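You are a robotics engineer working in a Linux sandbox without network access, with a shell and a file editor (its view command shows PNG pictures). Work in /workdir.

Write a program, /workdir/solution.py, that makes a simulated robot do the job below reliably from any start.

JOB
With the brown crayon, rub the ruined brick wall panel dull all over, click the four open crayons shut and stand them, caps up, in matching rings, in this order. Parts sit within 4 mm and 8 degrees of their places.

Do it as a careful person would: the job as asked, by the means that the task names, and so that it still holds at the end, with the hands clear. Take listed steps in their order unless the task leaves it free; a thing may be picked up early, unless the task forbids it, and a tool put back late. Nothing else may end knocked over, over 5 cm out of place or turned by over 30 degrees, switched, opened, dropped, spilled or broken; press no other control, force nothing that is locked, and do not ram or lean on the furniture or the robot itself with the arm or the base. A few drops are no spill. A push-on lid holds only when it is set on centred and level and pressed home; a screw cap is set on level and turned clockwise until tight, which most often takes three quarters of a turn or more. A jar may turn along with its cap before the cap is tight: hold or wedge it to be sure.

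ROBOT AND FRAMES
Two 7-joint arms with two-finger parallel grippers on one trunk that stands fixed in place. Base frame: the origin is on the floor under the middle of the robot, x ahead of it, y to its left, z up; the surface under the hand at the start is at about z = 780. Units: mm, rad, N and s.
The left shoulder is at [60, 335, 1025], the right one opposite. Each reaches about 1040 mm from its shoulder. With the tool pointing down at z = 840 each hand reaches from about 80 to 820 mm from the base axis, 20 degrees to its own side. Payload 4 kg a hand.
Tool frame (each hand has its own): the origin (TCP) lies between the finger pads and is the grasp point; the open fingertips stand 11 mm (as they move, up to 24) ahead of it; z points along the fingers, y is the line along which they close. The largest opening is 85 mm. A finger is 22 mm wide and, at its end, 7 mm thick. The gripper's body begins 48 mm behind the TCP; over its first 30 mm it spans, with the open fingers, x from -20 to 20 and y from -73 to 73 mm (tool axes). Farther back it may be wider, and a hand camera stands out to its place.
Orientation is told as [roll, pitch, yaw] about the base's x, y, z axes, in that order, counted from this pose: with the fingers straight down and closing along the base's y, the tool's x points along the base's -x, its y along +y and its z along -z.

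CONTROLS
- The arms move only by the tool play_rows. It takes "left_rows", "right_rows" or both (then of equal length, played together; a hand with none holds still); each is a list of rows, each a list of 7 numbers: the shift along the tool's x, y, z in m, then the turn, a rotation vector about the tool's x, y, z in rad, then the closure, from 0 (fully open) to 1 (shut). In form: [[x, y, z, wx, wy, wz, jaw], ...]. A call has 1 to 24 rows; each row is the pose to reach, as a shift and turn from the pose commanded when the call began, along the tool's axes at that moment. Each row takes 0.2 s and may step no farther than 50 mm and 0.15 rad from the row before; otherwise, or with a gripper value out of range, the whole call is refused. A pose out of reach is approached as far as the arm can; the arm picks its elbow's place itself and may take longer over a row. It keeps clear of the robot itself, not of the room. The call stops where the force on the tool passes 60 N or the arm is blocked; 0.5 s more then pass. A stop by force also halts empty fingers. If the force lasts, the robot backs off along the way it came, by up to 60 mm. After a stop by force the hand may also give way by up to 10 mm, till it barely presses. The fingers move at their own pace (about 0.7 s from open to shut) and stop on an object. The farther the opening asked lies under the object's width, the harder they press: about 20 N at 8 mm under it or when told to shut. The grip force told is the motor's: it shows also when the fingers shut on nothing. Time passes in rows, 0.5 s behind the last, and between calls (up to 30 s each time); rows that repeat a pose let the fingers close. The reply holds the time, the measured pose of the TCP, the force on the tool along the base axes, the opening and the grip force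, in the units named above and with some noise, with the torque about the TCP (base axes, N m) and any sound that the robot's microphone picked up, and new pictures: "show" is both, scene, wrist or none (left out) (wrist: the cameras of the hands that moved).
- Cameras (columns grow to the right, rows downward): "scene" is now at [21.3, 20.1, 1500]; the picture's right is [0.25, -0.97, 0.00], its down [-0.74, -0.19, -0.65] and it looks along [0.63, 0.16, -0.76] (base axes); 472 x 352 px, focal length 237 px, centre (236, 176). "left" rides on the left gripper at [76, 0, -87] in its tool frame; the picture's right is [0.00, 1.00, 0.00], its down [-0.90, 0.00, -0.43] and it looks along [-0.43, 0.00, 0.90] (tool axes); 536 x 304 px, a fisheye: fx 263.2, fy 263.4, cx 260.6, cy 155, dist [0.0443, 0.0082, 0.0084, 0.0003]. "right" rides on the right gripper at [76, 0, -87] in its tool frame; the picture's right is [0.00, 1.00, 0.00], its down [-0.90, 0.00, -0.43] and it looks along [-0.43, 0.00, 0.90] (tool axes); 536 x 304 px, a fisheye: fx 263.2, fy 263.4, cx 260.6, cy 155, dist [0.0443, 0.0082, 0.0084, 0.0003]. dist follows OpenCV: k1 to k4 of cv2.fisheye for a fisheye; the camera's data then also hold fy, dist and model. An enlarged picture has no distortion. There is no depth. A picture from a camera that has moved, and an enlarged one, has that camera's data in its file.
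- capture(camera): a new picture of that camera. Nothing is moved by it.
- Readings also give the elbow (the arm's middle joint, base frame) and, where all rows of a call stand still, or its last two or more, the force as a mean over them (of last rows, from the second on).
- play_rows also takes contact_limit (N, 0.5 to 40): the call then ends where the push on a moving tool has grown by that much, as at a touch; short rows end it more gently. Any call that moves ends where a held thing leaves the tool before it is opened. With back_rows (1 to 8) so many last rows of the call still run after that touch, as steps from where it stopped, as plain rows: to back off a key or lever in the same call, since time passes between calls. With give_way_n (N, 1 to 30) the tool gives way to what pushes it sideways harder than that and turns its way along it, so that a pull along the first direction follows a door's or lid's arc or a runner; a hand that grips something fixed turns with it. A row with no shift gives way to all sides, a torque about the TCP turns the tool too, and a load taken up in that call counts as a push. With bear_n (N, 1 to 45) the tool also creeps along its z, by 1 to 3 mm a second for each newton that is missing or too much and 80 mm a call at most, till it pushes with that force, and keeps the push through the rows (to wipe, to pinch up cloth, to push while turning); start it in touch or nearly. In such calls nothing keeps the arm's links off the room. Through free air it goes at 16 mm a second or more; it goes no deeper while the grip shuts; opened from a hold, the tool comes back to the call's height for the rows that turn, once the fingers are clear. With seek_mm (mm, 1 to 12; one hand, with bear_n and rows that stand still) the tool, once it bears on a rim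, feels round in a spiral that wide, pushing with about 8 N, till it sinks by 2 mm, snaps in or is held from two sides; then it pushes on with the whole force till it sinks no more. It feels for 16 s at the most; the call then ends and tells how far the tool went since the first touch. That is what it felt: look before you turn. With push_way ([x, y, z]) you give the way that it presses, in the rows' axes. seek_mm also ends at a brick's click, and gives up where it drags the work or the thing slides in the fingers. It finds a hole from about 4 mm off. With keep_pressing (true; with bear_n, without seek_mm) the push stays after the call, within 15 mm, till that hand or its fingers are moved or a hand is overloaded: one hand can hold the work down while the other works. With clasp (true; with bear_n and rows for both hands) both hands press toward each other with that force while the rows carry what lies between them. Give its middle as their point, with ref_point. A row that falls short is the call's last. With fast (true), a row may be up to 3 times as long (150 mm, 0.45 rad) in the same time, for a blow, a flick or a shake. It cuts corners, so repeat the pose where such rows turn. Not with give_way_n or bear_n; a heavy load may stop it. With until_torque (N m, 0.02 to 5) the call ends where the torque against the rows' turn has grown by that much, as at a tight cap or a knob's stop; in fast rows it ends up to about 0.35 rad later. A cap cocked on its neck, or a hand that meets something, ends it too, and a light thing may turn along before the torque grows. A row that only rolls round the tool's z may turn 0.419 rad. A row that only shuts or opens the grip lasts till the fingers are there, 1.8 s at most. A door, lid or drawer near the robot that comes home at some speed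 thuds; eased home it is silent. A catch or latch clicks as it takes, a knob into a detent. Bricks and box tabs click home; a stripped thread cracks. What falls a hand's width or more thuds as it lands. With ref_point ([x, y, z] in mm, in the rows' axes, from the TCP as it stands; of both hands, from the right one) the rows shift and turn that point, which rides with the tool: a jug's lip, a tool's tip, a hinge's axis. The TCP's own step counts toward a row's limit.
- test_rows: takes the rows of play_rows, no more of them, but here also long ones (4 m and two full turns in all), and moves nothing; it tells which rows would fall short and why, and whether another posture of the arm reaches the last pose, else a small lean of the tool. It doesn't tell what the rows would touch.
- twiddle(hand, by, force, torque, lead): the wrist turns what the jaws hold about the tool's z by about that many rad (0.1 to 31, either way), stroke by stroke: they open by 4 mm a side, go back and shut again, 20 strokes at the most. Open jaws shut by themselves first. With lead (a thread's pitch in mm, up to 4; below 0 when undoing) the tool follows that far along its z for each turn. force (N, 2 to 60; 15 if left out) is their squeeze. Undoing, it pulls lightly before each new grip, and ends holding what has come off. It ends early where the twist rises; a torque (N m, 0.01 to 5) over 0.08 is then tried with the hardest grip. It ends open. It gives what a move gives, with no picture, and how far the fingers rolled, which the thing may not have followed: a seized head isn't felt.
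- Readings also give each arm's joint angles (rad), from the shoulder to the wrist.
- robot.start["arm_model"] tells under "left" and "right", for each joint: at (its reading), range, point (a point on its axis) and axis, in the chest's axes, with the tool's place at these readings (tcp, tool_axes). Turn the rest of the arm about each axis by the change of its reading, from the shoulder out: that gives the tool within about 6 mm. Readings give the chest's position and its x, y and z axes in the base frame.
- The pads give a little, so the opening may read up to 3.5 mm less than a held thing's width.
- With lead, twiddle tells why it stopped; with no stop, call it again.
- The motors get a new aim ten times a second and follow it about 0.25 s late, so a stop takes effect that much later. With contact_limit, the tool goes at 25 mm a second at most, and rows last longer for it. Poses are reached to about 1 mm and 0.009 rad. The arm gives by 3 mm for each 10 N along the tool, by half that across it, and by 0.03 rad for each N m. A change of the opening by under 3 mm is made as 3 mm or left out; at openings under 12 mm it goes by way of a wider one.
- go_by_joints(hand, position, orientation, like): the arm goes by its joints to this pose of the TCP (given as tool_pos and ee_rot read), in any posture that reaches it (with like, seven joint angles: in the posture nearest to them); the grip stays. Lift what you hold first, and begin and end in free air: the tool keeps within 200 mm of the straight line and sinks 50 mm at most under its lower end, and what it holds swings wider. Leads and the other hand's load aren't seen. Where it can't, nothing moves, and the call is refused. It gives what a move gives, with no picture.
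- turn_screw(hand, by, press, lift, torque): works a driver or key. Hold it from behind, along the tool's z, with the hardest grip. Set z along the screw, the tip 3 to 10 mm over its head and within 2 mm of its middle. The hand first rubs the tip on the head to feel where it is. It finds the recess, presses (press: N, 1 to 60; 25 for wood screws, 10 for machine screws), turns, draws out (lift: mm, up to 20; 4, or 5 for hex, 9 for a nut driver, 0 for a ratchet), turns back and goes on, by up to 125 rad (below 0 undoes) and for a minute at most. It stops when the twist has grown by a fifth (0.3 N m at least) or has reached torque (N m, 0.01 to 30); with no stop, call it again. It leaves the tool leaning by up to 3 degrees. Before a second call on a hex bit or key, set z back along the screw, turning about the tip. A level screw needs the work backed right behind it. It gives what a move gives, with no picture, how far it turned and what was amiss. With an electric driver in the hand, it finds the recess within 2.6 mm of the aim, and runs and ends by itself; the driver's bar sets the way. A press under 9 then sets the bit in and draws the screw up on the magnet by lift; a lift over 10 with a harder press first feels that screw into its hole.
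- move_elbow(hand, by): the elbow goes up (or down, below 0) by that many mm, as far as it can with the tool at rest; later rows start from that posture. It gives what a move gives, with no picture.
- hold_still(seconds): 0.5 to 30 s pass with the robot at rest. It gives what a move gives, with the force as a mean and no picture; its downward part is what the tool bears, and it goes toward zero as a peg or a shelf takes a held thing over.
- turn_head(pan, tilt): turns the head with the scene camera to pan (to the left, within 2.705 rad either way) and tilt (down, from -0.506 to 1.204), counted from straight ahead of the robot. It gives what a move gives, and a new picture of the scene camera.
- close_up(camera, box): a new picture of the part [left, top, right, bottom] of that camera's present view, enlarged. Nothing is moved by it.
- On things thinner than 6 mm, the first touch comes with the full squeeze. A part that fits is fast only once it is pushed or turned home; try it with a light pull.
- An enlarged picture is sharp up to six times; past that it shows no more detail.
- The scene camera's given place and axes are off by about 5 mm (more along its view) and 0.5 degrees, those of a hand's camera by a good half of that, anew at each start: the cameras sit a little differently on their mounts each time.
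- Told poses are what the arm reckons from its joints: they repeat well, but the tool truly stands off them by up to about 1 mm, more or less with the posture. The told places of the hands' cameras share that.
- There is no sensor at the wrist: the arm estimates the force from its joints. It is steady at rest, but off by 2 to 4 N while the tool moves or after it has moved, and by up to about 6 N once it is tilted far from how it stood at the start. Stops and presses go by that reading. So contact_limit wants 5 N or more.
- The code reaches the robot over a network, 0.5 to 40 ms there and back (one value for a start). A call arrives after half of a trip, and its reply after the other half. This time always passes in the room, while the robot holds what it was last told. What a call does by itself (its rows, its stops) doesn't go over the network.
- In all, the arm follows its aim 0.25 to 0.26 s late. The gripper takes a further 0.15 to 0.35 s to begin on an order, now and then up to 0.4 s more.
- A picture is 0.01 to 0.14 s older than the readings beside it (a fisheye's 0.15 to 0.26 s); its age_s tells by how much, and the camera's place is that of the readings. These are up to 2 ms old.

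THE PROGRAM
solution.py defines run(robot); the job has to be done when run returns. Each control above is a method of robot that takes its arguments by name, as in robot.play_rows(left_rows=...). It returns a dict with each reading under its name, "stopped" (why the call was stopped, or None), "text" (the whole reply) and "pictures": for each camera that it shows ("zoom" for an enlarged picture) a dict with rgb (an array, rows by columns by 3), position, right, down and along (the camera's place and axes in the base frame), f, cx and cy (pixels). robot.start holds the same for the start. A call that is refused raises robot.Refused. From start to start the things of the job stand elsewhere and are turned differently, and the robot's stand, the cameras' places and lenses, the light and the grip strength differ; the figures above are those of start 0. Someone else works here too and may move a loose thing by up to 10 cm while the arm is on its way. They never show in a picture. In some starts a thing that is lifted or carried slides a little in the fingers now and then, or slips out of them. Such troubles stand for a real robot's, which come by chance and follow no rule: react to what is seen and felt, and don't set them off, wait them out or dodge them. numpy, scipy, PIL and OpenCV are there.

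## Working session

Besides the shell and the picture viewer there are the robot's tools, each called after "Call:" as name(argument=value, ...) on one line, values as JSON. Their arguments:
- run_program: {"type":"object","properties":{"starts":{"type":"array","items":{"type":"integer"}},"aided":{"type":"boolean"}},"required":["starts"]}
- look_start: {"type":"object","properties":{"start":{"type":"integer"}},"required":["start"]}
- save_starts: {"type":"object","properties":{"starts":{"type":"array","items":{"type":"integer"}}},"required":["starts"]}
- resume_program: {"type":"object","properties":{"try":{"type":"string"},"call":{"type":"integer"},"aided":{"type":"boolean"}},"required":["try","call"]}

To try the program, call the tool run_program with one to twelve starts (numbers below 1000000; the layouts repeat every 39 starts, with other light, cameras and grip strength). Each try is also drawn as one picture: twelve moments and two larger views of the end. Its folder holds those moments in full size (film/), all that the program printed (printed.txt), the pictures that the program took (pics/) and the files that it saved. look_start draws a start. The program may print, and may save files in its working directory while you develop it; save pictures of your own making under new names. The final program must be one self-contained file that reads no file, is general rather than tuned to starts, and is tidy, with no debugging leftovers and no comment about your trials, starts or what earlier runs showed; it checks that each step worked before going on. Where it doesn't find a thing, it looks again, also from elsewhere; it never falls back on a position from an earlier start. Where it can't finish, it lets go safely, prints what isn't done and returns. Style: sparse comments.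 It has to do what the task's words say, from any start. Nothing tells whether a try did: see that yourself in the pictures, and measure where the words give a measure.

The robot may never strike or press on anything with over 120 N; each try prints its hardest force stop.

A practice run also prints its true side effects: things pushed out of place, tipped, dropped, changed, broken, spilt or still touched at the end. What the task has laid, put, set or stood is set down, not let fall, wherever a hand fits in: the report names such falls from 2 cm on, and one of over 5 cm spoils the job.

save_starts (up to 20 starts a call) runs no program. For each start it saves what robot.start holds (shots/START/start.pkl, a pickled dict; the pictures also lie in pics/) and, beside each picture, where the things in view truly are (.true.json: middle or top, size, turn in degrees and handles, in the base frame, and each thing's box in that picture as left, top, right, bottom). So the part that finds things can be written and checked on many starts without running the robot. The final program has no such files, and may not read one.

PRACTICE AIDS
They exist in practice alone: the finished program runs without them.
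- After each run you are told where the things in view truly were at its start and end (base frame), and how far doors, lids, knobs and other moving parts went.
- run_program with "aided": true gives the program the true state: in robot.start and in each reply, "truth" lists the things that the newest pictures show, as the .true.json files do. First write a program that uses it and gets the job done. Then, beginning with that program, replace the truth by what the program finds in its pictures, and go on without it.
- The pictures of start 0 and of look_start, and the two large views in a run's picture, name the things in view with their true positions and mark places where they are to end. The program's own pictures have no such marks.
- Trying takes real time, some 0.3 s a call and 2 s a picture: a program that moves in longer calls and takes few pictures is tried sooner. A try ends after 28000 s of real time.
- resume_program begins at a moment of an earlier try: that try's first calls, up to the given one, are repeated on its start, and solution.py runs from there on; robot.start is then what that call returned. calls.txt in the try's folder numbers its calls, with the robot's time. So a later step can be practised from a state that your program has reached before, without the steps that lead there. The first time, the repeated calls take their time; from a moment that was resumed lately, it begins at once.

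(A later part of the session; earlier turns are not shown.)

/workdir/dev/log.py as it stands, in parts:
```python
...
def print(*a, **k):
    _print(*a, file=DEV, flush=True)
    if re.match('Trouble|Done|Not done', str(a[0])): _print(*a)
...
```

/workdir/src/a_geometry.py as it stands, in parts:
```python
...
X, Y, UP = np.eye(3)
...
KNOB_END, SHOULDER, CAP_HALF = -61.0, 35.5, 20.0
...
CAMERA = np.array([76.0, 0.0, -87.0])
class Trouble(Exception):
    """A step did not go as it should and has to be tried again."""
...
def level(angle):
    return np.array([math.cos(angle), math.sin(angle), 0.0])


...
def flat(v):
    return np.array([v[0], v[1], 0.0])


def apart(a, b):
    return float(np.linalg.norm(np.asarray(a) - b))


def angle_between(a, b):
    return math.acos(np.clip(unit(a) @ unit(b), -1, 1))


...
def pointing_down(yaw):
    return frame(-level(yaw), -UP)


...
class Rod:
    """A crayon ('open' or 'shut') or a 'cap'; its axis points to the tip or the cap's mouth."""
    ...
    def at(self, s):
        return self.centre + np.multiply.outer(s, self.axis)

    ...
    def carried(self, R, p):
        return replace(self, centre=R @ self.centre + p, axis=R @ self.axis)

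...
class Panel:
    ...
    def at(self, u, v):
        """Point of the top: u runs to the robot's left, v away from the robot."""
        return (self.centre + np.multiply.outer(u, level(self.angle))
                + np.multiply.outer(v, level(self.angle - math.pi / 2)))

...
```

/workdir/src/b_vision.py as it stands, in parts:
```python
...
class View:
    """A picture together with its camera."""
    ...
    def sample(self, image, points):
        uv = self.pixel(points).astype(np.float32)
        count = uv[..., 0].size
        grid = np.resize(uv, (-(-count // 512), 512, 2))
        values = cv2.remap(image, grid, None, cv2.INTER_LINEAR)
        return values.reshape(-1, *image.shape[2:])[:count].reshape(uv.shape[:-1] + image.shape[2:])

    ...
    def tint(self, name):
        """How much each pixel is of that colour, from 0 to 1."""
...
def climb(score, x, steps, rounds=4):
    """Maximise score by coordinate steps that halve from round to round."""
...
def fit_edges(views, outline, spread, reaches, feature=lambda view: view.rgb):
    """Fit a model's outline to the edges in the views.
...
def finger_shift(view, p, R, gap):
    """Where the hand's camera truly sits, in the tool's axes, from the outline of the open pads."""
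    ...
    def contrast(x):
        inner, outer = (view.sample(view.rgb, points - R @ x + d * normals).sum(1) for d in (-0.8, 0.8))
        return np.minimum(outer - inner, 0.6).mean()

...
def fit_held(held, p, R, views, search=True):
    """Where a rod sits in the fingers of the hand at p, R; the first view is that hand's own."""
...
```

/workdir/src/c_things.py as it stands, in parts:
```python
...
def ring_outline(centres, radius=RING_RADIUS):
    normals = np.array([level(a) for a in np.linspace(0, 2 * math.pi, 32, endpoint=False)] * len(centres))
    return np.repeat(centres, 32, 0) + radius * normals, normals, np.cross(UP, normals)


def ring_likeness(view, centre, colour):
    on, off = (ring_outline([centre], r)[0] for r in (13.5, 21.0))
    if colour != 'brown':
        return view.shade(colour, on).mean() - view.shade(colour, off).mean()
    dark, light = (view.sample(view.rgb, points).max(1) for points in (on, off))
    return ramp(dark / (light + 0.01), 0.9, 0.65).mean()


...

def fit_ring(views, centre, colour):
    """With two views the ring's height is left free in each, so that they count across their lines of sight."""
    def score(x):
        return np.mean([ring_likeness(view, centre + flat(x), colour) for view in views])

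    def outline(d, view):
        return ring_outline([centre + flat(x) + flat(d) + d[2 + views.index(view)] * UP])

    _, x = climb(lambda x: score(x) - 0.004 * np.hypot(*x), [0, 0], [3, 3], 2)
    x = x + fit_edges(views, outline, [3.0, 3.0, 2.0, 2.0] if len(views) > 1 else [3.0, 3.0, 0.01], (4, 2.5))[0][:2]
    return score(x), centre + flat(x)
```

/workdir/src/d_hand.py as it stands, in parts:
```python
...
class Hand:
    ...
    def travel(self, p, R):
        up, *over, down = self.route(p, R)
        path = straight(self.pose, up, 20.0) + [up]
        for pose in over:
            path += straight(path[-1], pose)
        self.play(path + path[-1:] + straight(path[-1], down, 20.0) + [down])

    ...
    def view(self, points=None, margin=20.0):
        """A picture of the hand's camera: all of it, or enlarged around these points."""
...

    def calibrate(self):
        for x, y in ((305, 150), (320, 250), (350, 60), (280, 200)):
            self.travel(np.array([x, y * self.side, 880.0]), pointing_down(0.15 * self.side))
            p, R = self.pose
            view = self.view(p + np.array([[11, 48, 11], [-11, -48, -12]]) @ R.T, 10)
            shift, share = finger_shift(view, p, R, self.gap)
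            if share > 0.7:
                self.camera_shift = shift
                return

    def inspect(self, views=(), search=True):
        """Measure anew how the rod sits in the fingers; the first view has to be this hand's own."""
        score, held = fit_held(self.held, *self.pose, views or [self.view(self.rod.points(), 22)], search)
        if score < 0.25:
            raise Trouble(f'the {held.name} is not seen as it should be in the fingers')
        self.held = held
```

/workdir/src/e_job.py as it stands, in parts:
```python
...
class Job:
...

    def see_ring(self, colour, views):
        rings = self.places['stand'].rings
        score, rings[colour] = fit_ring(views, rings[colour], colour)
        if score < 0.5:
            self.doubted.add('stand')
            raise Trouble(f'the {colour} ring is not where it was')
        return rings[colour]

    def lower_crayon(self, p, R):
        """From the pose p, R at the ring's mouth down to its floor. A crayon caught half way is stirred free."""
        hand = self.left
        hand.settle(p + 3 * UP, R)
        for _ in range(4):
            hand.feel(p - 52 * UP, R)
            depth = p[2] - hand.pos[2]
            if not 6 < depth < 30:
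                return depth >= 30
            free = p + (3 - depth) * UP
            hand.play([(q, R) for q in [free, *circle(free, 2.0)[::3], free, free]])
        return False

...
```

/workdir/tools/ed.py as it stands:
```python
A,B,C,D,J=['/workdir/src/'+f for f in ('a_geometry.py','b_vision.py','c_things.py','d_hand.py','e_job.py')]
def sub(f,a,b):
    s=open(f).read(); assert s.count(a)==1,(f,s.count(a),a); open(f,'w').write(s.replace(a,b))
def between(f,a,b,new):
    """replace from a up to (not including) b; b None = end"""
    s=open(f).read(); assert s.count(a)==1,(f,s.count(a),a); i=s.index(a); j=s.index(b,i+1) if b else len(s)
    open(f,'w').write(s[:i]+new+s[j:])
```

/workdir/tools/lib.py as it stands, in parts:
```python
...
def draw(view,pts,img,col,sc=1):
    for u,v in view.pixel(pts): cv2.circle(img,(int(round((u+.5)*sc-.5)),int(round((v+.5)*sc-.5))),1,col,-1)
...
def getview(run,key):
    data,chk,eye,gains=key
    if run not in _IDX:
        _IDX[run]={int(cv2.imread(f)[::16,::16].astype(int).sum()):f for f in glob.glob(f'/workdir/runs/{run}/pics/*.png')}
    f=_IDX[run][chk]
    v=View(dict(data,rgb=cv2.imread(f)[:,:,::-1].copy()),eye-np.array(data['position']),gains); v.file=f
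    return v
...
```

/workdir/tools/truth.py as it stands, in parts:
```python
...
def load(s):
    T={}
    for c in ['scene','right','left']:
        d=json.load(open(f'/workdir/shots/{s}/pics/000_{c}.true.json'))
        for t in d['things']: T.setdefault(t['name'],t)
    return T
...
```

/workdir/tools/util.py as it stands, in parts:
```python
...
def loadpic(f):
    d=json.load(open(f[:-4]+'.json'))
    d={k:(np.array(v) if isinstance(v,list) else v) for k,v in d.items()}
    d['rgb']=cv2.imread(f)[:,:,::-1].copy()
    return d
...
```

View /tmp/m.png

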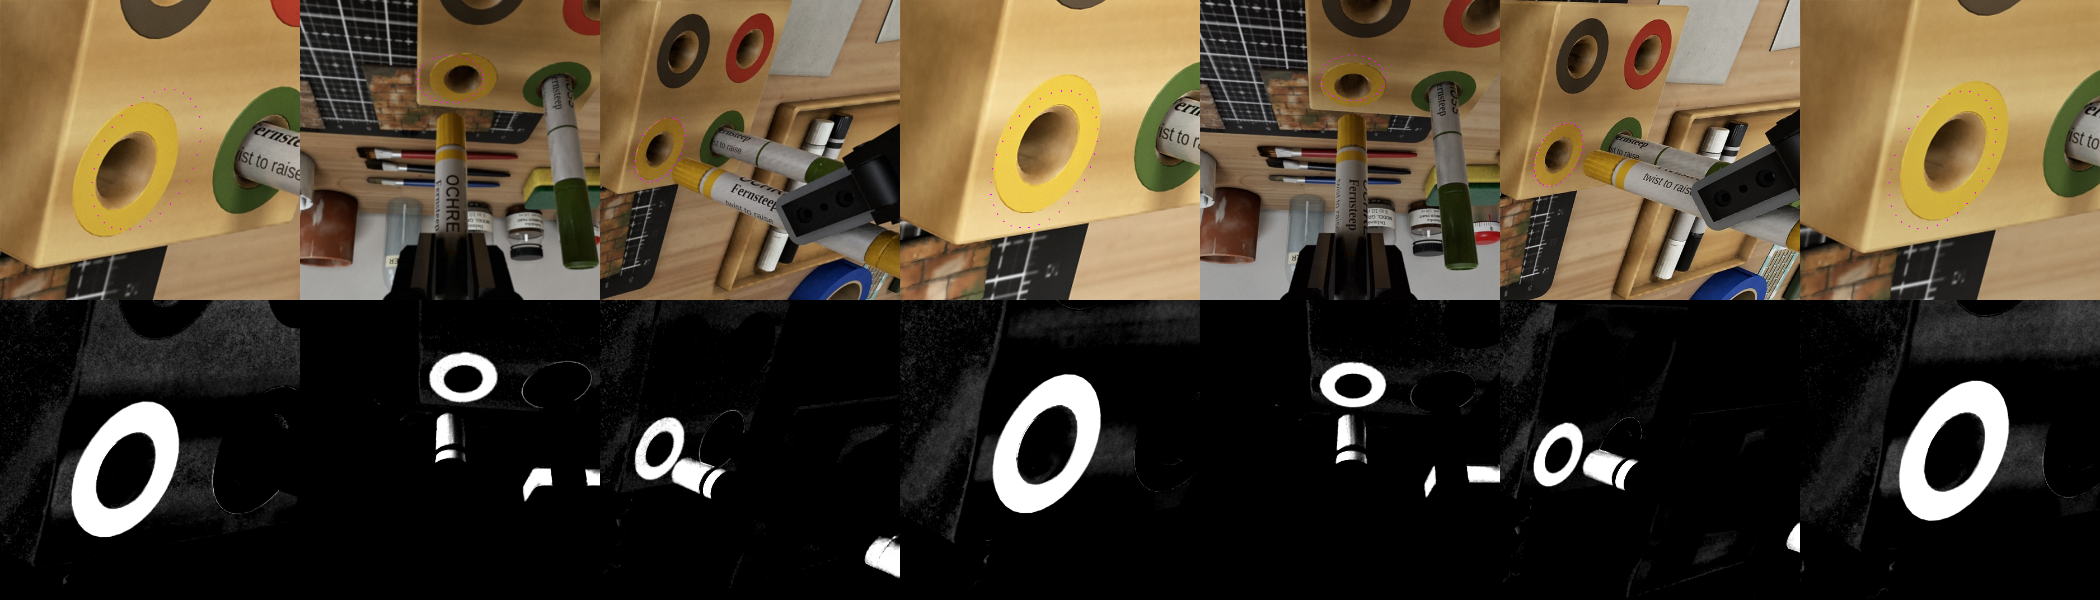

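```bash
cd /workdir && grep -h calib runs/030_*/dev.txt | cut -c1-50 | paste - - | paste <(ls -d runs/030_* | cut -d_ -f2) -; echo; grep -E "note|look |stays|Trouble|idle|bear" runs/030_start104/dev.txt | cut -c1-170 | head -48
```

```text
start100	[3 7s] calib left [-0.6 -2.8  1.8] q [ 0.2  0.3 -0	[9 21s] calib right [ 0.1 -1.   0.6] q [ 0.3  0.3 
start101	[3 9s] calib left [ 2.4  2.7 -5.7] q [ 0.3  0.3 -0	[9 23s] calib right [ 1.5  1.  -2.8] q [ 0.3  0.3 
start102	[3 10s] calib left [-1.2  3.1 -3.4] q [ 0.1  0.3 -	[9 22s] calib right [ 1.1  1.5 -2.7] q [-0.1  0.4 
start103	[3 10s] calib left [-3.2  1.7 -0.2] q [ 0.1  0.3 -	[9 23s] calib right [-2.1  0.2  4.8] q [ 0.4  0.3 
start104	[3 8s] calib left [-1.  -1.1 -4.4] q [ 0.2  0.3 -0	[15 30s] calib right [0. 0. 0.] q [-0.3  0.3 -1.1 
start105	[3 8s] calib left [-1.7 -2.3 -1.5] q [ 0.3  0.3 -0	[9 20s] calib right [-1.4  0.4  2. ] q [-0.2  0.5 
start106	[3 8s] calib left [-0.5  0.1 -2.7] q [ 0.2  0.3 -0	[9 20s] calib right [-1.1  3.2  5.8] q [-0.2  0.5 
start107	[3 10s] calib left [-0.7 -1.4 -2.2] q [ 0.1  0.3 -	[9 23s] calib right [-1.4  1.3 -4.4] q [ 0.3  0.3 
start108	[3 8s] calib left [ 0.  -1.7 -5.3] q [ 0.2  0.3 -0	[9 20s] calib right [-2.7  0.6  0.4] q [ 0.1  0.3 
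start109	[3 8s] calib left [ 5.   3.  -0.4] q [ 0.1  0.3 -0	[9 21s] calib right [ 0.1  2.1 -2.9] q [ 0.3  0.3 
start50	[3 8s] calib left [2.  0.2 0.7] q [ 0.2  0.3 -0.5 	[9 21s] calib right [0.  2.5 1.2] q [ 0.3  0.3 -0.
start57	[3 9s] calib left [ 0.7 -2.1  2.3] q [ 0.6  0.3 -0	[9 23s] calib right [-3.1 -3.4  5.6] q [ 0.3  0.3 

[23 44s] note stand  [661.  195.2 834. ]  err [1.  0.2]
[24 44s] note panel  [663.5 -45.2 793. ] 75.5 err [-0.5 -0.2]
[25 44s] note brown crayon open [ 529.4 -104.7  793.5] 51 err [-0.4 -0.7  0.5] axerr [ 0.  -0.2 -0. ]
[26 44s] note green crayon open [500.  165.8 793.5] -90 err [-0.   0.8  0.5] axerr [ 0.2 -0.   0. ]
[27 44s] note red crayon open [555.3 165.5 793.5] -90 err [-0.3  0.5  0.5] axerr [ 0. -0.  0.]
[29 44s] note green cap cap [514.8  40.  793.5] -89 err [ 0.2 -0.   0.5] tilt 90/90 yaw 90.0
[30 44s] note red cap cap [630.8  89.8 793.5] -91 err [-0.8 -0.3  0.5] tilt 90/90 yaw 90.0
[35 76s] note yellow crayon open [ 774.1 -172.3  793.5] -90 err [ 2.4 -0.4  0.5] tilt 90/90 yaw 0.0
[36 76s] note brown cap cap [ 632.2 -190.5  806. ] UP err [-0.8 -2.2  0. ] tilt 0/0 yaw -90.0
[37 76s] note yellow cap cap [ 701.  -160.8  793.5] -91 err [ 0.1 -1.2  0.5] tilt 90/90 yaw 90.0
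[43 94s] look right brown crayon True sc 0.85 [ 527.  -101.8  793.5] 51 err [-0.  -3.   0.7] axerr [-0.1 -0.1 -0.1]
[55 116s] look left panel True sc 0.87 [664.3 -44.8 793. ] 75.7 err [0.3 0.2]
[60 125s] stays True [665.8 -41.8 793. ] 75.1 err [1.8 4.2]
[66 133s] idle 0.825
[83 191s]   bear 816.9/15 853.7/6 853.4/4 853.6/4 853.4/6 853.2/6 853.4/5 853.5/3 853.1/5 853.4/5 853.0/7 852.9/6 853.0/5 852.9/5 852.9/3
[85 192s] stays True [664.9 -45.6 793. ] 75.9 err [0.9 0.4]
[102 250s]   bear 852.9/6 852.7/5 852.9/3 852.8/6 852.9/4 852.9/3 852.9/3 852.8/4 852.8/3 852.8/2 852.9/4 853.0/3 853.0/4 852.6/3
[104 251s] stays True [665.  -45.6 793. ] 75.9 err [1.  0.4]
[121 309s]   bear 852.9/4 852.9/5 852.7/6 852.7/5 853.1/3 852.9/2 852.8/8 853.0/5 853.1/6 852.7/6 852.9/5 852.8/4 852.6/4 852.8/4
[123 310s] stays True [665.1 -45.2 793. ] 75.9 err [1.1 0.8]
[141 344s] look left brown crayon True sc 0.89 [371.   51.1 787.5] 179 err [-0.4  0.1 -1.1] axerr [-0.   0.4 -0. ]
[153 366s] look right panel True sc 0.49 [658.  -42.4 793. ] 75.5 err [-6.   2.6]
[158 375s] stays False [658.  -42.4 793. ] 75.5 err [-6.   2.6]
[158 375s]   bear 816.4/16
[163 382s] look right panel True sc 0.52 [663.  -43.4 793. ] 75.6 err [-1.   1.6]
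[168 390s] stays True [665.7 -41.6 793. ] 75.3 err [1.7 3.4]
[174 399s] idle -1.05
[191 457s]   bear 816.4/15 855.1/2 855.1/3 855.4/2 855.1/2 855.2/3 855.1/3 855.2/2 855.1/3 855.2/3 855.0/2 855.1/2 855.3/3 855.3/3 855.2/2
[193 458s] stays False [665.7 -41.6 793. ] 75.3 err [1.7 3.4]
Trouble: the panel has moved.
[211 486s] look left brown crayon True sc 0.89 [370.   49.7 787.5] 180 err [-0.4 -0.3 -1.1] axerr [ 0.  0. -0.]
[223 508s] look right panel True sc 0.48 [656.4 -48.7 793. ] 75.6 err [-7.6 -3.7]
[228 517s] stays True [655.1 -50.1 793. ] 75.4 err [-8.9 -5.1]
[234 526s] idle -2.2
[251 583s]   bear 816.7/15 855.5/1 855.4/-0 855.3/3 855.5/2 855.6/0 855.3/0 855.3/2 855.6/1 855.4/1 855.2/2 855.2/3 855.5/2 855.4/2 855.4/2
[253 584s] stays True [662.4 -52.5 793. ] 76.0 err [-1.6 -7.5]
[270 642s]   bear 855.4/2 855.2/3 855.5/1 855.4/1 855.2/0 855.4/-2 855.3/3 855.1/0 855.3/2 855.6/-1 855.5/1 855.5/3 855.4/-0 855.3/-1
[272 643s] stays True [655.  -50.6 793. ] 75.6 err [-9.  -5.6]
[289 701s]   bear 855.2/4 855.0/4 855.3/-0 855.2/-0 855.3/0 855.3/1 855.4/1 855.3/1 855.2/2 855.5/1 852.8/2 849.2/3 849.0/4 848.9/3
[291 702s] stays True [659.2 -51.  793. ] 73.2 err [-9.8 -6. ]
[310 736s] look right brown cap True sc 0.80 [ 630.2 -193.8  806. ] UP err [-3.2 -2.  -0. ] tilt 0/0 yaw -90.0
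[323 758s] look left brown crayon True sc 0.93 [371.9  49.5 787.5] 180 err [-0.9  0.5 -0.5] axerr [-0.   0.2  0. ]
[375 838s] look right yellow crayon True sc 0.72 [ 773.1 -174.   793.5] -90 err [-4.  -2.   0.3] axerr [ 0. -0. -0.]
[398 870s] look right yellow cap True sc 0.91 [ 700.  -157.   793.5] -90 err [-3.   0.1  0.5] tilt 90/90 yaw 90.0
[412 896s] look left yellow crayon True sc 0.89 [379.4  55.2 787.5] -179 err [-1.4  0.2 -0.5] axerr [-0.   0.1  0. ]
Trouble: the yellow cap did not click.
[500 1010s] look right yellow cap True sc 0.91 [ 368.7 -131.   787.5] -179 err [ 0.3 -2.  -0.5] tilt 90/90 yaw 1.0
[513 1031s] look left yellow crayon True sc 0.92 [370.6  49.5 787.5] 180 err [-0.6 -0.5 -0.5] axerr [-0.  0.  0.]
```

```bash
cd /workdir && ls runs/030_start104/pics | grep png | head -16 | tr '\n' ' '; ls runs/030_start104/pics | grep right.png | tr '\n' ' '; cat tools/util.py | head -20; sed -n 1,16p runs/030_start104/calls.txt | tr '\n' ';'; ls runs/030_start104/pics | grep zoom.png | sed -n 18,34p | tr '\n' ' '
```

```text
000_left.png 000_right.png 000_scene.png 004_zoom.png 007_left.png 011_zoom.png 014_zoom.png 016_zoom.png 019_zoom.png 022_right.png 028_left.png 029_zoom.png 030_zoom.png 031_zoom.png 033_zoom.png 034_zoom.png 000_right.png 022_right.png 045_right.png 194_right.png 205_right.png 233_right.png 270_right.png 297_right.png 318_right.png 338_right.png import json,cv2,numpy as np,sys
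sys.path.insert(0,'/workdir/dev')
def loadpic(f):
    d=json.load(open(f[:-4]+'.json'))
    d={k:(np.array(v) if isinstance(v,list) else v) for k,v in d.items()}
    d['rgb']=cv2.imread(f)[:,:,::-1].copy()
    return d
def save(f,rgb): cv2.imwrite(f,np.clip(rgb,0,255).astype(np.uint8)[:,:,::-1])
1 4.7 s play_rows;2 7.8 s play_rows;3 7.9 s close_up;4 11.1 s play_rows;5 12.0 s play_rows;6 12.0 s capture;7 16.8 s play_rows;8 19.9 s play_rows;9 19.9 s close_up;10 23.1 s play_rows;11 23.1 s close_up;12 26.3 s play_rows;13 26.3 s close_up;14 29.5 s play_rows;15 29.5 s close_up;16 32.7 s play_rows;071_zoom.png 086_zoom.png 1009_zoom.png 1013_zoom.png 1018_zoom.png 1030_zoom.png 1033_zoom.png 1034_zoom.png 1042_zoom.png 1053_zoom.png 1058_zoom.png 1063_zoom.png 1075_zoom.png 1078_zoom.png 1079_zoom.png 1087_zoom.png 111_zoom.png 
```

```bash
cd /workdir && cat > tools/tcal.py <<'EOF'
exec(open('/workdir/tools/lib.py').read())
AX=np.array([[0, 1, 0], [-0.903, 0, -0.431], [-0.431, 0, 0.903]])
def toolpose(run,f):
    d=loadpic(f)
    # tool pose from the hand's full-view camera data is not in the zoom file: use the known calibration poses
    return d
def calpics(run):
    out=[]
    for f in sorted(glob.glob(f'/workdir/runs/{run}/pics/0[0-2]?_zoom.png')):
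        d=loadpic(f)
        if 950<d['position'][2]<985 and d['position'][0]<290:
            side=1 if d['position'][1]>0 else -1
            R=pointing_down(0.15*side); p=d['position']-R@CAMERA
            out.append((f,View(d),p,R))
    return out
if __name__=='__main__':
  ims=[]
  for f,v,p,R in calpics(sys.argv[1]):
    x,share=finger_shift(v,p,R,85.2); print(f[-12:],x,share,v.rgb.shape)
    im=np.uint8(np.clip(v.rgb**0.7,0,1)*255)[:,:,::-1].copy()
    rows=[]
    for side in (1,-1):
        face=side*42.6
        rows += [[9.2, face + side * d, 9.1] for d in (1.5, 3, 4.5, 6)]+[[d, face, 9.8] for d in (-6, -3, 0, 3, 6)]+[[-11, face, d] for d in (3, 0, -3, -6, -9)]
    draw(v,(np.array(rows)-x)@R.T+p,im,(0,255,0))
    ims.append(im[im.shape[0]//3:])
  ims=(ims+[ims[0]*0]*6)[:6]
  cv2.imwrite('/tmp/m.png',np.vstack([np.hstack(ims[:3]),np.hstack(ims[3:])]))
EOF
python3 tools/tcal.py 030_start104
```

```text
004_zoom.png [-0.88 -1.1  -4.59] 1.0 (536, 536, 3)
011_zoom.png [ 5.88  1.84 -6.44] 0.8928571428571429 (536, 536, 3)
014_zoom.png [ 1.41  2.99 -1.84] 0.5 (536, 536, 3)
016_zoom.png [ 1.4  -0.49 -2.72] 0.39285714285714285 (536, 536, 3)
019_zoom.png [ 1.35 -0.59 -2.67] 0.42857142857142855 (536, 536, 3)
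```

View /tmp/m.png

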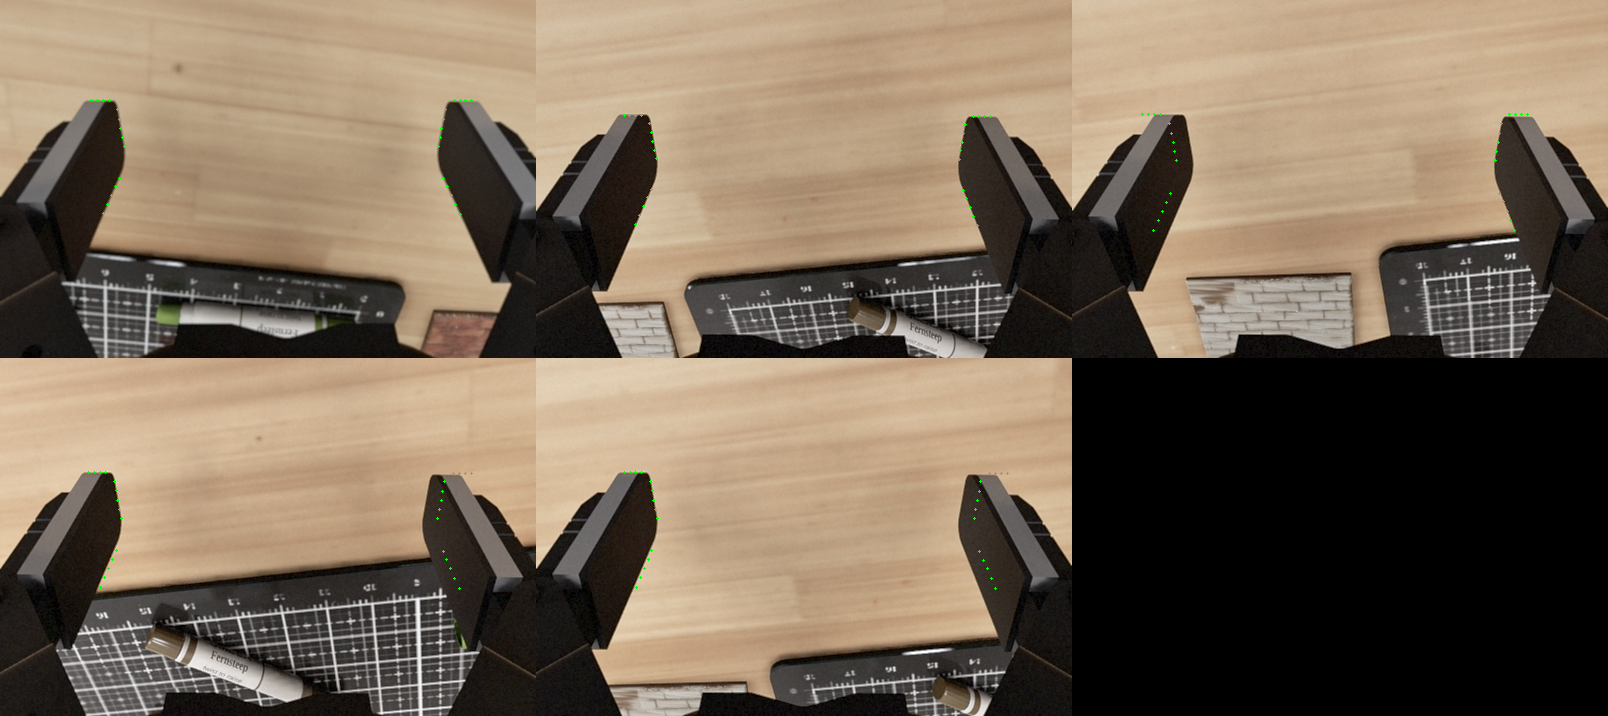

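```bash
cd /workdir && python3 - <<'EOF'
exec(open('/workdir/tools/ed.py').read())
between(B,"    def contrast(x):\n        inner","    x, share = fit_edges([view], lambda x, _: (points - R @ (start",'''    shifts = np.array(list(itertools.product(range(-13, 14), range(-10, 11), range(-18, 19, 2))))
    inner, outer = (view.sample(view.rgb, points - (shifts @ R.T)[:, None] + d * normals).sum(-1) for d in (-0.8, 0.8))
    start = shifts[np.minimum(outer - inner, 0.6).mean(1).argmax()]
''')
EOF
sed -n '/^def finger_shift/,/^# ---/p' src/b_vision.py
cat > tools/tcal2.py <<'EOF'
__name__='x'; exec(open('/workdir/tools/tcal.py').read())
for d in sorted(glob.glob('/workdir/runs/030_*')+glob.glob('/workdir/runs/026_*')):
    run=d.split('/')[-1]; t0=time.time()
    print(run,*[f'{np.round(x,1)} {s:.2f}' for x,s in (finger_shift(v,p,R,85.2) for f,v,p,R in calpics(run))],f'{time.time()-t0:.1f}s')
EOF
python3 tools/tcal2.py
cat > tools/tpan.py <<'EOF'
exec(open('/workdir/tools/lib.py').read())
P=Panel(np.array([664.,-45,793.]),math.radians(76))
ims=[]
for i in ('194','205','270','338'):
    v=View(loadpic(f'/workdir/runs/030_start104/pics/{i}_right.png'))
    im=np.uint8(np.clip(v.rgb,0,1)*255)[:,:,::-1].copy()
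    g=lambda n:cv2.cvtColor(np.uint8(v.tint(n)*255),cv2.COLOR_GRAY2BGR)
    ims.append(np.hstack([im,g('warm'),g('brick')]))
    u,w=np.meshgrid(np.arange(-40,70,10),np.arange(-50,51,10)); c=v.sample(v.rgb,P.at(u,w)); print(np.percentile(cv2.cvtColor(c,cv2.COLOR_RGB2HSV).reshape(-1,3),[10,50,90],axis=0).T)
cv2.imwrite('/tmp/m.png',np.vstack(ims))
EOF
python3 tools/tpan.py
```

```text
def finger_shift(view, p, R, gap):
    """Where the hand's camera truly sits, in the tool's axes, from the outline of the open pads."""
    rows = []
    for side in (1, -1):
        face = side * gap / 2
        rows += [([9.2, face + side * d, 9.1], [0.84, 0, 0.54], [0, 0.6, 0]) for d in (1.5, 3, 4.5, 6)]
        rows += [([d, face, 9.8], [0, -side, 0], [1, 0, 0]) for d in (-6, -3, 0, 3, 6)]
        rows += [([-11, face, d], [0, -side, 0], [0, 0, 1]) for d in (3, 0, -3, -6, -9)]
    points, normals, runs = (np.array(column, float) @ R.T for column in zip(*rows))
    points += p

    shifts = np.array(list(itertools.product(range(-13, 14), range(-10, 11), range(-18, 19, 2))))
    inner, outer = (view.sample(view.rgb, points - (shifts @ R.T)[:, None] + d * normals).sum(-1) for d in (-0.8, 0.8))
    start = shifts[np.minimum(outer - inner, 0.6).mean(1).argmax()]
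    x, share = fit_edges([view], lambda x, _: (points - R @ (start + x), normals, runs), [4.0] * 3, (2.0, 1.2))
    return start + x, share


# ---------------------------------------------------------------- crayons and caps
026_start48 [-0.3 -3.2 -3.1] 1.00 [0.1 1.2 4.4] 1.00 0.3s
026_start50 [ 2.2  0.1 -0.3] 0.86 [-0.1  3.2  0.5] 1.00 0.3s
026_start52 [ 2.5 -2.  -4.8] 1.00 [ 1.5 -0.3 -3.1] 0.86 0.3s
026_start54 [ 2.  -0.7 -2.2] 1.00 [ 1.7 -0.9 -5. ] 1.00 0.3s
026_start57 [ 0.7 -2.1  1.5] 0.89 [-2.9 -3.1  4.7] 1.00 0.3s
026_start59 [ 4.6 -1.4 -5.3] 1.00 [-3.2  0.6 -1.8] 1.00 0.3s
026_start61 [ 0.2 -0.5 -1.9] 1.00 [-0.9  0.9  3.4] 1.00 0.3s
026_start63 [-1.5  2.3 -2.4] 1.00 [ 0.   3.2 -1.9] 1.00 0.3s
030_start100 [-0.2 -2.9  1.1] 1.00 [ 0.6 -1.6  0.4] 0.68 0.2s
030_start101 [ 3.1  2.5 -6.3] 1.00 [ 1.8  1.5 -3.2] 1.00 0.3s
030_start102 [-0.5  2.9 -3.6] 1.00 [ 1.4  3.1 -3.3] 1.00 0.3s
030_start103 [-2.9  1.4 -0.6] 1.00 [-2.3  0.5  3.9] 0.75 0.3s
030_start104 [-0.9 -1.1 -4.6] 1.00 [ 6.   1.8 -6.8] 1.00 [ 5.3  1.  -7.4] 0.89 [ 4.9  1.6 -7.7] 0.79 [ 4.9  1.6 -7.8] 0.89 0.4s
030_start105 [-1.8 -2.6 -2.4] 1.00 [-1.3  0.7  1.2] 1.00 0.3s
030_start106 [-0.8 -0.1 -3.3] 0.89 [-0.6  3.7  5.7] 1.00 0.3s
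030_start107 [-1.  -0.8 -3. ] 1.00 [-1.3  1.2 -5.1] 1.00 0.2s
030_start108 [-0.  -1.9 -6. ] 1.00 [-2.   0.4  0.5] 1.00 0.3s
030_start109 [ 4.9  2.4 -0.8] 1.00 [ 0.8  2.2 -3.4] 1.00 0.3s
030_start50 [ 1.9 -0.1 -0.7] 0.86 [0.1 2.2 0.5] 1.00 0.2s
030_start57 [ 0.7 -3.   1.9] 0.82 [-2.3 -3.4  5.3] 1.00 0.3s
[[13.16 17.98 25.35]
 [ 0.35  0.48  0.56]
 [ 0.36  0.49  0.64]]
[[13.33 18.03 26.14]
 [ 0.35  0.48  0.55]
 [ 0.4   0.55  0.72]]
[[15.77 21.7  29.73]
 [ 0.3   0.48  0.54]
 [ 0.34  0.45  0.56]]
[[17.74 23.6  31.06]
 [ 0.31  0.48  0.54]
 [ 0.35  0.46  0.56]]
```

View /tmp/m.png

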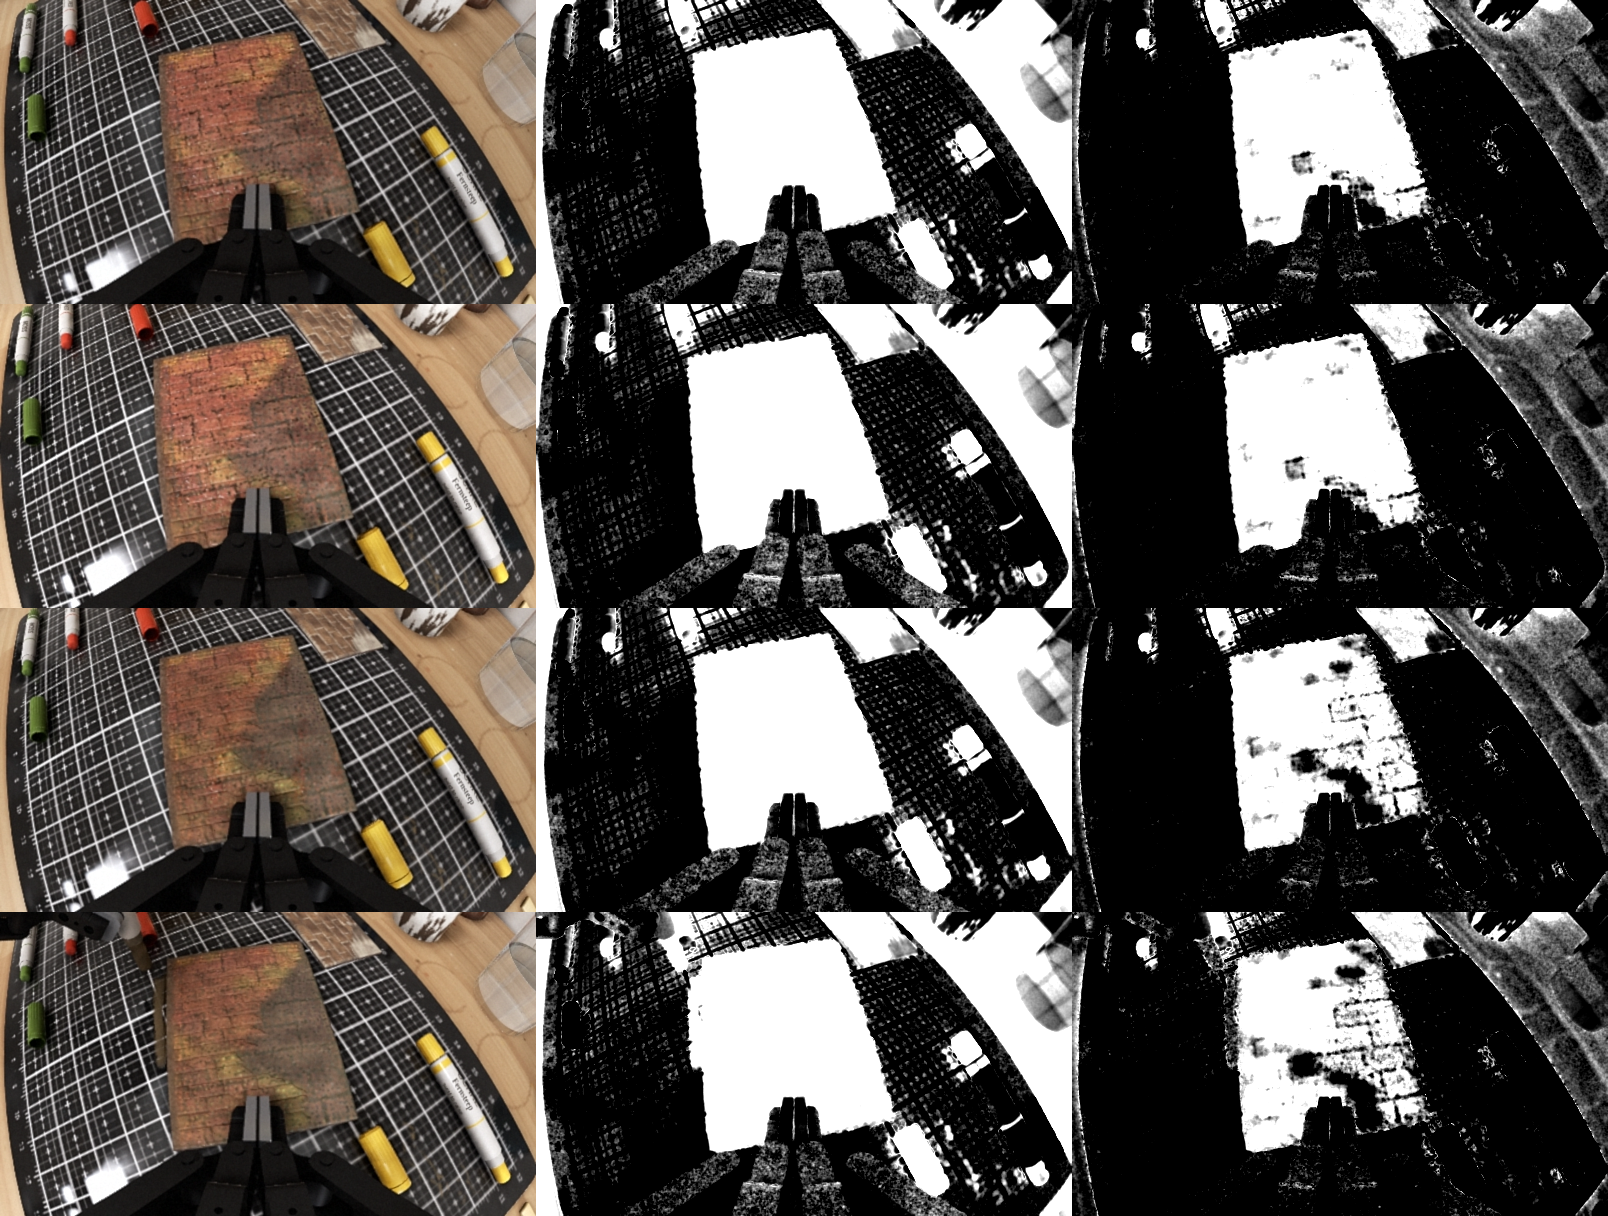

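```bash
cd /workdir && cp src/c_things.py /tmp/c_old.py && python3 - <<'EOF'
exec(open('/workdir/tools/ed.py').read())
sub(B,"    points += p\n\n    shifts","    points += p\n    shifts")
between(D,"    def calibrate(self):","    def inspect(",'''    def calibrate(self):
        found = []
        for x, y in ((305, 150), (320, 250), (350, 60), (280, 200)):
            self.travel(np.array([x, y * self.side, 880.0]), pointing_down(0.15 * self.side))
            p, R = self.pose
            view = self.view(p + np.array([[11, 48, 11], [-11, -48, -12]]) @ R.T, 10)
            found.append(finger_shift(view, p, R, self.gap))
            if found[-1][0] > 0.8:
                break
        self.camera_shift = max(found, key=lambda t: t[0])[1]

''')
sub(B,"    return start + x, share\n","    return share, start + x\n")
s=open(C).read(); i=s.index("def fit_ring(")
open(C,'w').write(s[:i]+'''def fit_ring(view, centre, colour):
    _, x = climb(lambda x: ring_likeness(view, centre + flat(x), colour) - 0.004 * np.hypot(*x), [0, 0], [3, 3], 2)
    x += fit_edges([view], lambda d, _: ring_outline([centre + flat(x + d)]), [3.0, 3.0], (4, 2.5))[0]
    return ring_likeness(view, centre + flat(x), colour), centre + flat(x)


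def cross_sights(views, points):
    """Where two lines of sight cross, seen from above. Each view is moved up or down to agree with that."""
    sights = [point - view.eye for view, point in zip(views, points)]
    beyond = np.linalg.solve(np.transpose([sights[0][:2], -sights[1][:2]]), (points[1] - points[0])[:2])
    for view, sight, share in zip(views, sights, beyond):
        view.eye = view.eye - share * sight[2] * UP
    return points[0] + beyond[0] * flat(sights[0])
''')
between(J,"    def see_ring(","    def lower_crayon(",'''    def see_ring(self, colour, views):
        rings = self.places['stand'].rings
        scores, points = zip(*(fit_ring(view, rings[colour], colour) for view in views))
        if min(scores) < 0.5:
            self.doubted.add('stand')
            raise Trouble(f'the {colour} ring is not where it was')
        rings[colour] = cross_sights(views, points) if len(views) > 1 else points[0]
        return rings[colour]

''')
EOF
sed -i 's/x,share=finger_shift/share,x=finger_shift/' tools/tcal.py; sed -i 's/for x,s in (finger/for s,x in (finger/' tools/tcal2.py
cat > tools/evr.py <<'EOF'
exec(open('/workdir/tools/lib.py').read())
ns={}; exec(''.join(open(f).read() for f in ('/workdir/src/a_geometry.py','/workdir/src/b_vision.py','/tmp/c_old.py')),ns)
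old_ring=ns['fit_ring']
from multiprocessing import Pool
def one(run):
    out=[]
    L=pickle.load(open(f'/workdir/runs/{run}/log.pkl','rb'))
    for a,b in zip(L,L[1:]):
        if a[0]=='ring' and len(a[1])==2 and b[0]=='held' and b[6] and a[4]:
            _,keys,centre,colour,T,n=a; _,h,p,R,_,search,true,_=b
            rings=[np.array(T['centre'])+35.36*level(math.radians(T['yaw']+45+90*k)) for k in range(4)]
            tr=min(rings,key=lambda r:apart(r[:2],centre[:2])); tk=Rod(**true).carried(R,p).at(KNOB_END)
            res=[]
            for new in (0,1):
                views=[getview(run,k) for k in keys]
                if new:
                    sc,pts=zip(*(fit_ring(v,centre,colour) for v in views)); z=[v.eye[2] for v in views]; ring=cross_sights(views,pts); s=min(sc); dz=np.array([v.eye[2] for v in views])-z
                else: s,ring=old_ring(views,centre,colour)
                hs,held=fit_held(Rod(**h),p,R,views,search)
                k=held.carried(R,p)
                res+=[s,hs,*((k.at(KNOB_END)-ring)-(tk-tr))[:2],57.3*angle_between(held.axis,true['axis'])]
            out.append((run,n,colour,search,*res,*dz))
    return out
runs=sorted(d.split('/')[-1] for d in glob.glob('/workdir/runs/030_*')+glob.glob('/workdir/runs/026_*'))
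with Pool(2) as P: out=sum(P.map(one,runs),[])
A=np.array([o[4:] for o in out]); S=np.array([o[3] for o in out])
for name,m in (('search',S),('refine',~S)):
  for k in (0,5): print(name,k,m.sum(),'min ring',A[m,k].min().round(2),'min held',A[m,k+1].min().round(2),'mean',A[m,k+2:k+4].mean(0),'sd',A[m,k+2:k+4].std(0),'max',np.hypot(*A[m,k+2:k+4].T).max().round(1),'ang',A[m,k+4].mean().round(1),A[m,k+4].max().round(1))
print('dz',A[:,10:].mean(0),A[:,10:].std(0))
for o in out:
    if max(np.hypot(*o[6:8]),np.hypot(*o[11:13]))>2.3 or min(o[4],o[9],o[5],o[10])<0.6: print(*o[:4],np.round(o[4:],1))
EOF
time python3 tools/evr.py
```

```text
search 0 91 min ring 0.36 min held 0.0 mean [-0.52 -0.33] sd [1.29 0.62] max 5.3 ang 0.8 7.4
search 5 91 min ring 0.83 min held 0.0 mean [-0.45 -0.3 ] sd [1.17 0.62] max 4.9 ang 0.6 7.4
refine 0 87 min ring 0.5 min held 0.44 mean [-0.38 -0.23] sd [0.5  0.61] max 2.3 ang 0.7 6.7
refine 5 87 min ring 0.79 min held 0.07 mean [-0.37 -0.16] sd [0.5  0.56] max 2.0 ang 0.6 5.7
dz [-1.18 -0.71] [1.4 2. ]
026_start59 751 brown False [ 0.9  0.7 -1.4 -1.9  2.   0.9  0.9 -1.1 -0.9  0.8 -1.9  0.5]
026_start61 564 green False [ 0.9  0.9 -1.1  0.4  0.6  0.9  0.1 -1.1  0.3  0.5 -1.8 -2.4]
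026_start61 601 yellow False [ 0.8  0.9 -0.6 -0.5  0.3  0.8  0.1 -0.7 -0.6  0.3 -2.1 -2.3]
030_start100 605 green False [ 0.7  0.9 -0.5  1.2  0.8  0.9  0.1 -0.6  0.9  0.7 -0.8 -3.2]
030_start100 638 yellow True [ 0.8  0.6 -0.5 -0.6  2.8  1.   0.9 -1.1 -0.7  0.4  0.  -3.2]
030_start100 641 yellow False [ 0.6  0.5 -1.3  0.2  0.2  0.8  0.9 -1.   0.4  0.2 -1.1 -4.5]
030_start100 644 yellow False [ 0.8  0.5 -0.4 -0.   0.5  0.9  0.9 -0.5  0.   0.5 -0.  -3.1]
030_start100 679 red False [ 0.8  0.6  0.1 -0.8  1.1  0.9  0.3 -0.1 -1.   1.   0.4 -3.1]
030_start100 713 brown True [ 0.9  0.5  0.2 -0.1  0.4  1.   0.8  0.  -0.2  0.4  0.2 -3.1]
030_start100 718 brown False [ 1.   0.6 -0.1 -0.   0.3  1.   0.2 -0.1  0.   0.4  0.4 -2.9]
030_start101 577 green True [ 0.6  0.6 -1.3  0.5  6.6  1.   0.8 -0.4  0.8  0.6 -4.   0.4]
030_start101 582 green False [ 0.5  0.5 -1.7 -1.1  6.7  0.9  0.7 -1.2 -0.1  5.7 -3.7  0.9]
030_start101 589 green True [ 0.5  0.5 -1.  -0.7  0.2  1.   0.8 -0.2 -0.5  0.3 -4.   1.3]
030_start101 594 green False [ 0.6  0.5 -0.6 -0.1  0.3  0.9  0.1 -0.6  0.   0.4 -3.7  1.3]
030_start101 628 yellow True [ 0.6  0.6 -0.7  0.1  7.   0.9  0.8  0.7  0.3  0.6 -4.5  0.5]
030_start101 631 yellow True [ 0.5  0.   1.2 -1.4  7.4  0.8  0.   1.2 -1.2  7.4 -4.  -0.1]
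030_start101 671 yellow True [ 0.6  0.5  0.6  0.7  0.3  1.   0.8  0.7  0.9  0.5 -4.8  0.6]
030_start101 674 yellow False [ 0.5  0.5  0.2 -0.3  0.3  0.8  0.1  0.3  0.   0.3 -4.7  0.4]
030_start101 706 red True [ 0.6  0.5  0.4 -0.   1.4  1.   1.   0.4  0.1  0.8 -4.3  0.7]
030_start101 711 red False [ 0.6  0.5  0.5 -0.8  2.7  0.9  0.1  0.5 -0.8  2.1 -4.2  1. ]
030_start101 744 brown True [ 0.8  0.4  0.6 -1.2  0.4  1.   0.8  0.7 -0.   0.4 -4.1  0.7]
030_start101 749 brown False [ 0.8  0.4  0.4  0.5  1.5  1.   0.1  0.1 -0.3  0.4 -3.9  0.5]
030_start102 647 yellow False [ 0.7  0.8 -0.7 -0.2  0.5  0.8  0.1 -0.8 -0.1  0.4 -3.5 -3.3]
030_start102 682 red False [ 0.7  1.  -1.1 -0.1  1.8  0.9  0.1 -1.1 -1.1  0.6 -3.1 -3.3]
030_start102 721 brown False [ 0.9  0.9  0.9 -0.5  1.3  0.9  0.2  0.6 -0.9  0.5 -2.7 -2.7]
030_start103 650 green False [ 0.8  0.8 -0.5  0.4  0.7  0.9  0.2 -0.5  0.2  0.2 -1.  -2.9]
030_start104 759 green True [ 0.5  0.5 -0.7  1.1  0.6  0.9  0.6 -2.   0.8  0.8  2.4  5.4]
030_start104 762 green False [ 0.5  0.5 -1.  -0.3  0.7  0.9  0.6 -1.  -0.4  0.1  2.9  5.8]
030_start104 794 yellow True [ 0.4  0.  -5.1 -0.8  0.2  0.9  0.  -4.5 -1.1  0.2  2.8  7. ]
030_start104 838 yellow True [ 0.5  0.  -5.2 -1.   0.2  0.9  0.  -4.7 -1.2  0.2  2.2  6. ]
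030_start104 882 yellow True [ 0.5  0.  -4.4 -1.7  0.4  0.9  0.  -3.7 -1.8  0.4  1.8  6.5]
030_start104 926 yellow True [ 0.5  0.  -4.7 -0.6  0.2  0.9  0.  -4.  -0.6  0.2  1.9  6.7]
030_start104 970 yellow True [ 0.4  0.  -5.2 -1.3  0.3  0.9  0.  -4.5 -1.5  0.3  2.1  7.1]
030_start104 1014 yellow True [ 0.5  0.  -5.2 -1.   0.   0.9  0.  -4.6 -1.1  0.   1.9  6.3]
030_start106 620 yellow True [ 1.   0.6 -1.1 -0.9  0.2  1.   0.9 -1.1 -0.9  0.2 -1.5  1.1]
030_start107 583 green False [ 0.8  0.9 -0.6  0.2  0.4  0.9  0.2 -0.4  0.3  0.2 -2.1 -3.2]
030_start107 665 red False [ 0.9  1.  -0.5  0.3  0.8  0.9  0.2 -0.5  0.1  0.2 -1.6 -2.6]
030_start107 703 brown False [ 0.9  0.9 -0.7  0.3  0.3  0.9  0.2 -0.6  0.3  0.3 -1.9 -3.2]
real	2m56.909s
user	5m36.150s
sys	0m2.370s
```

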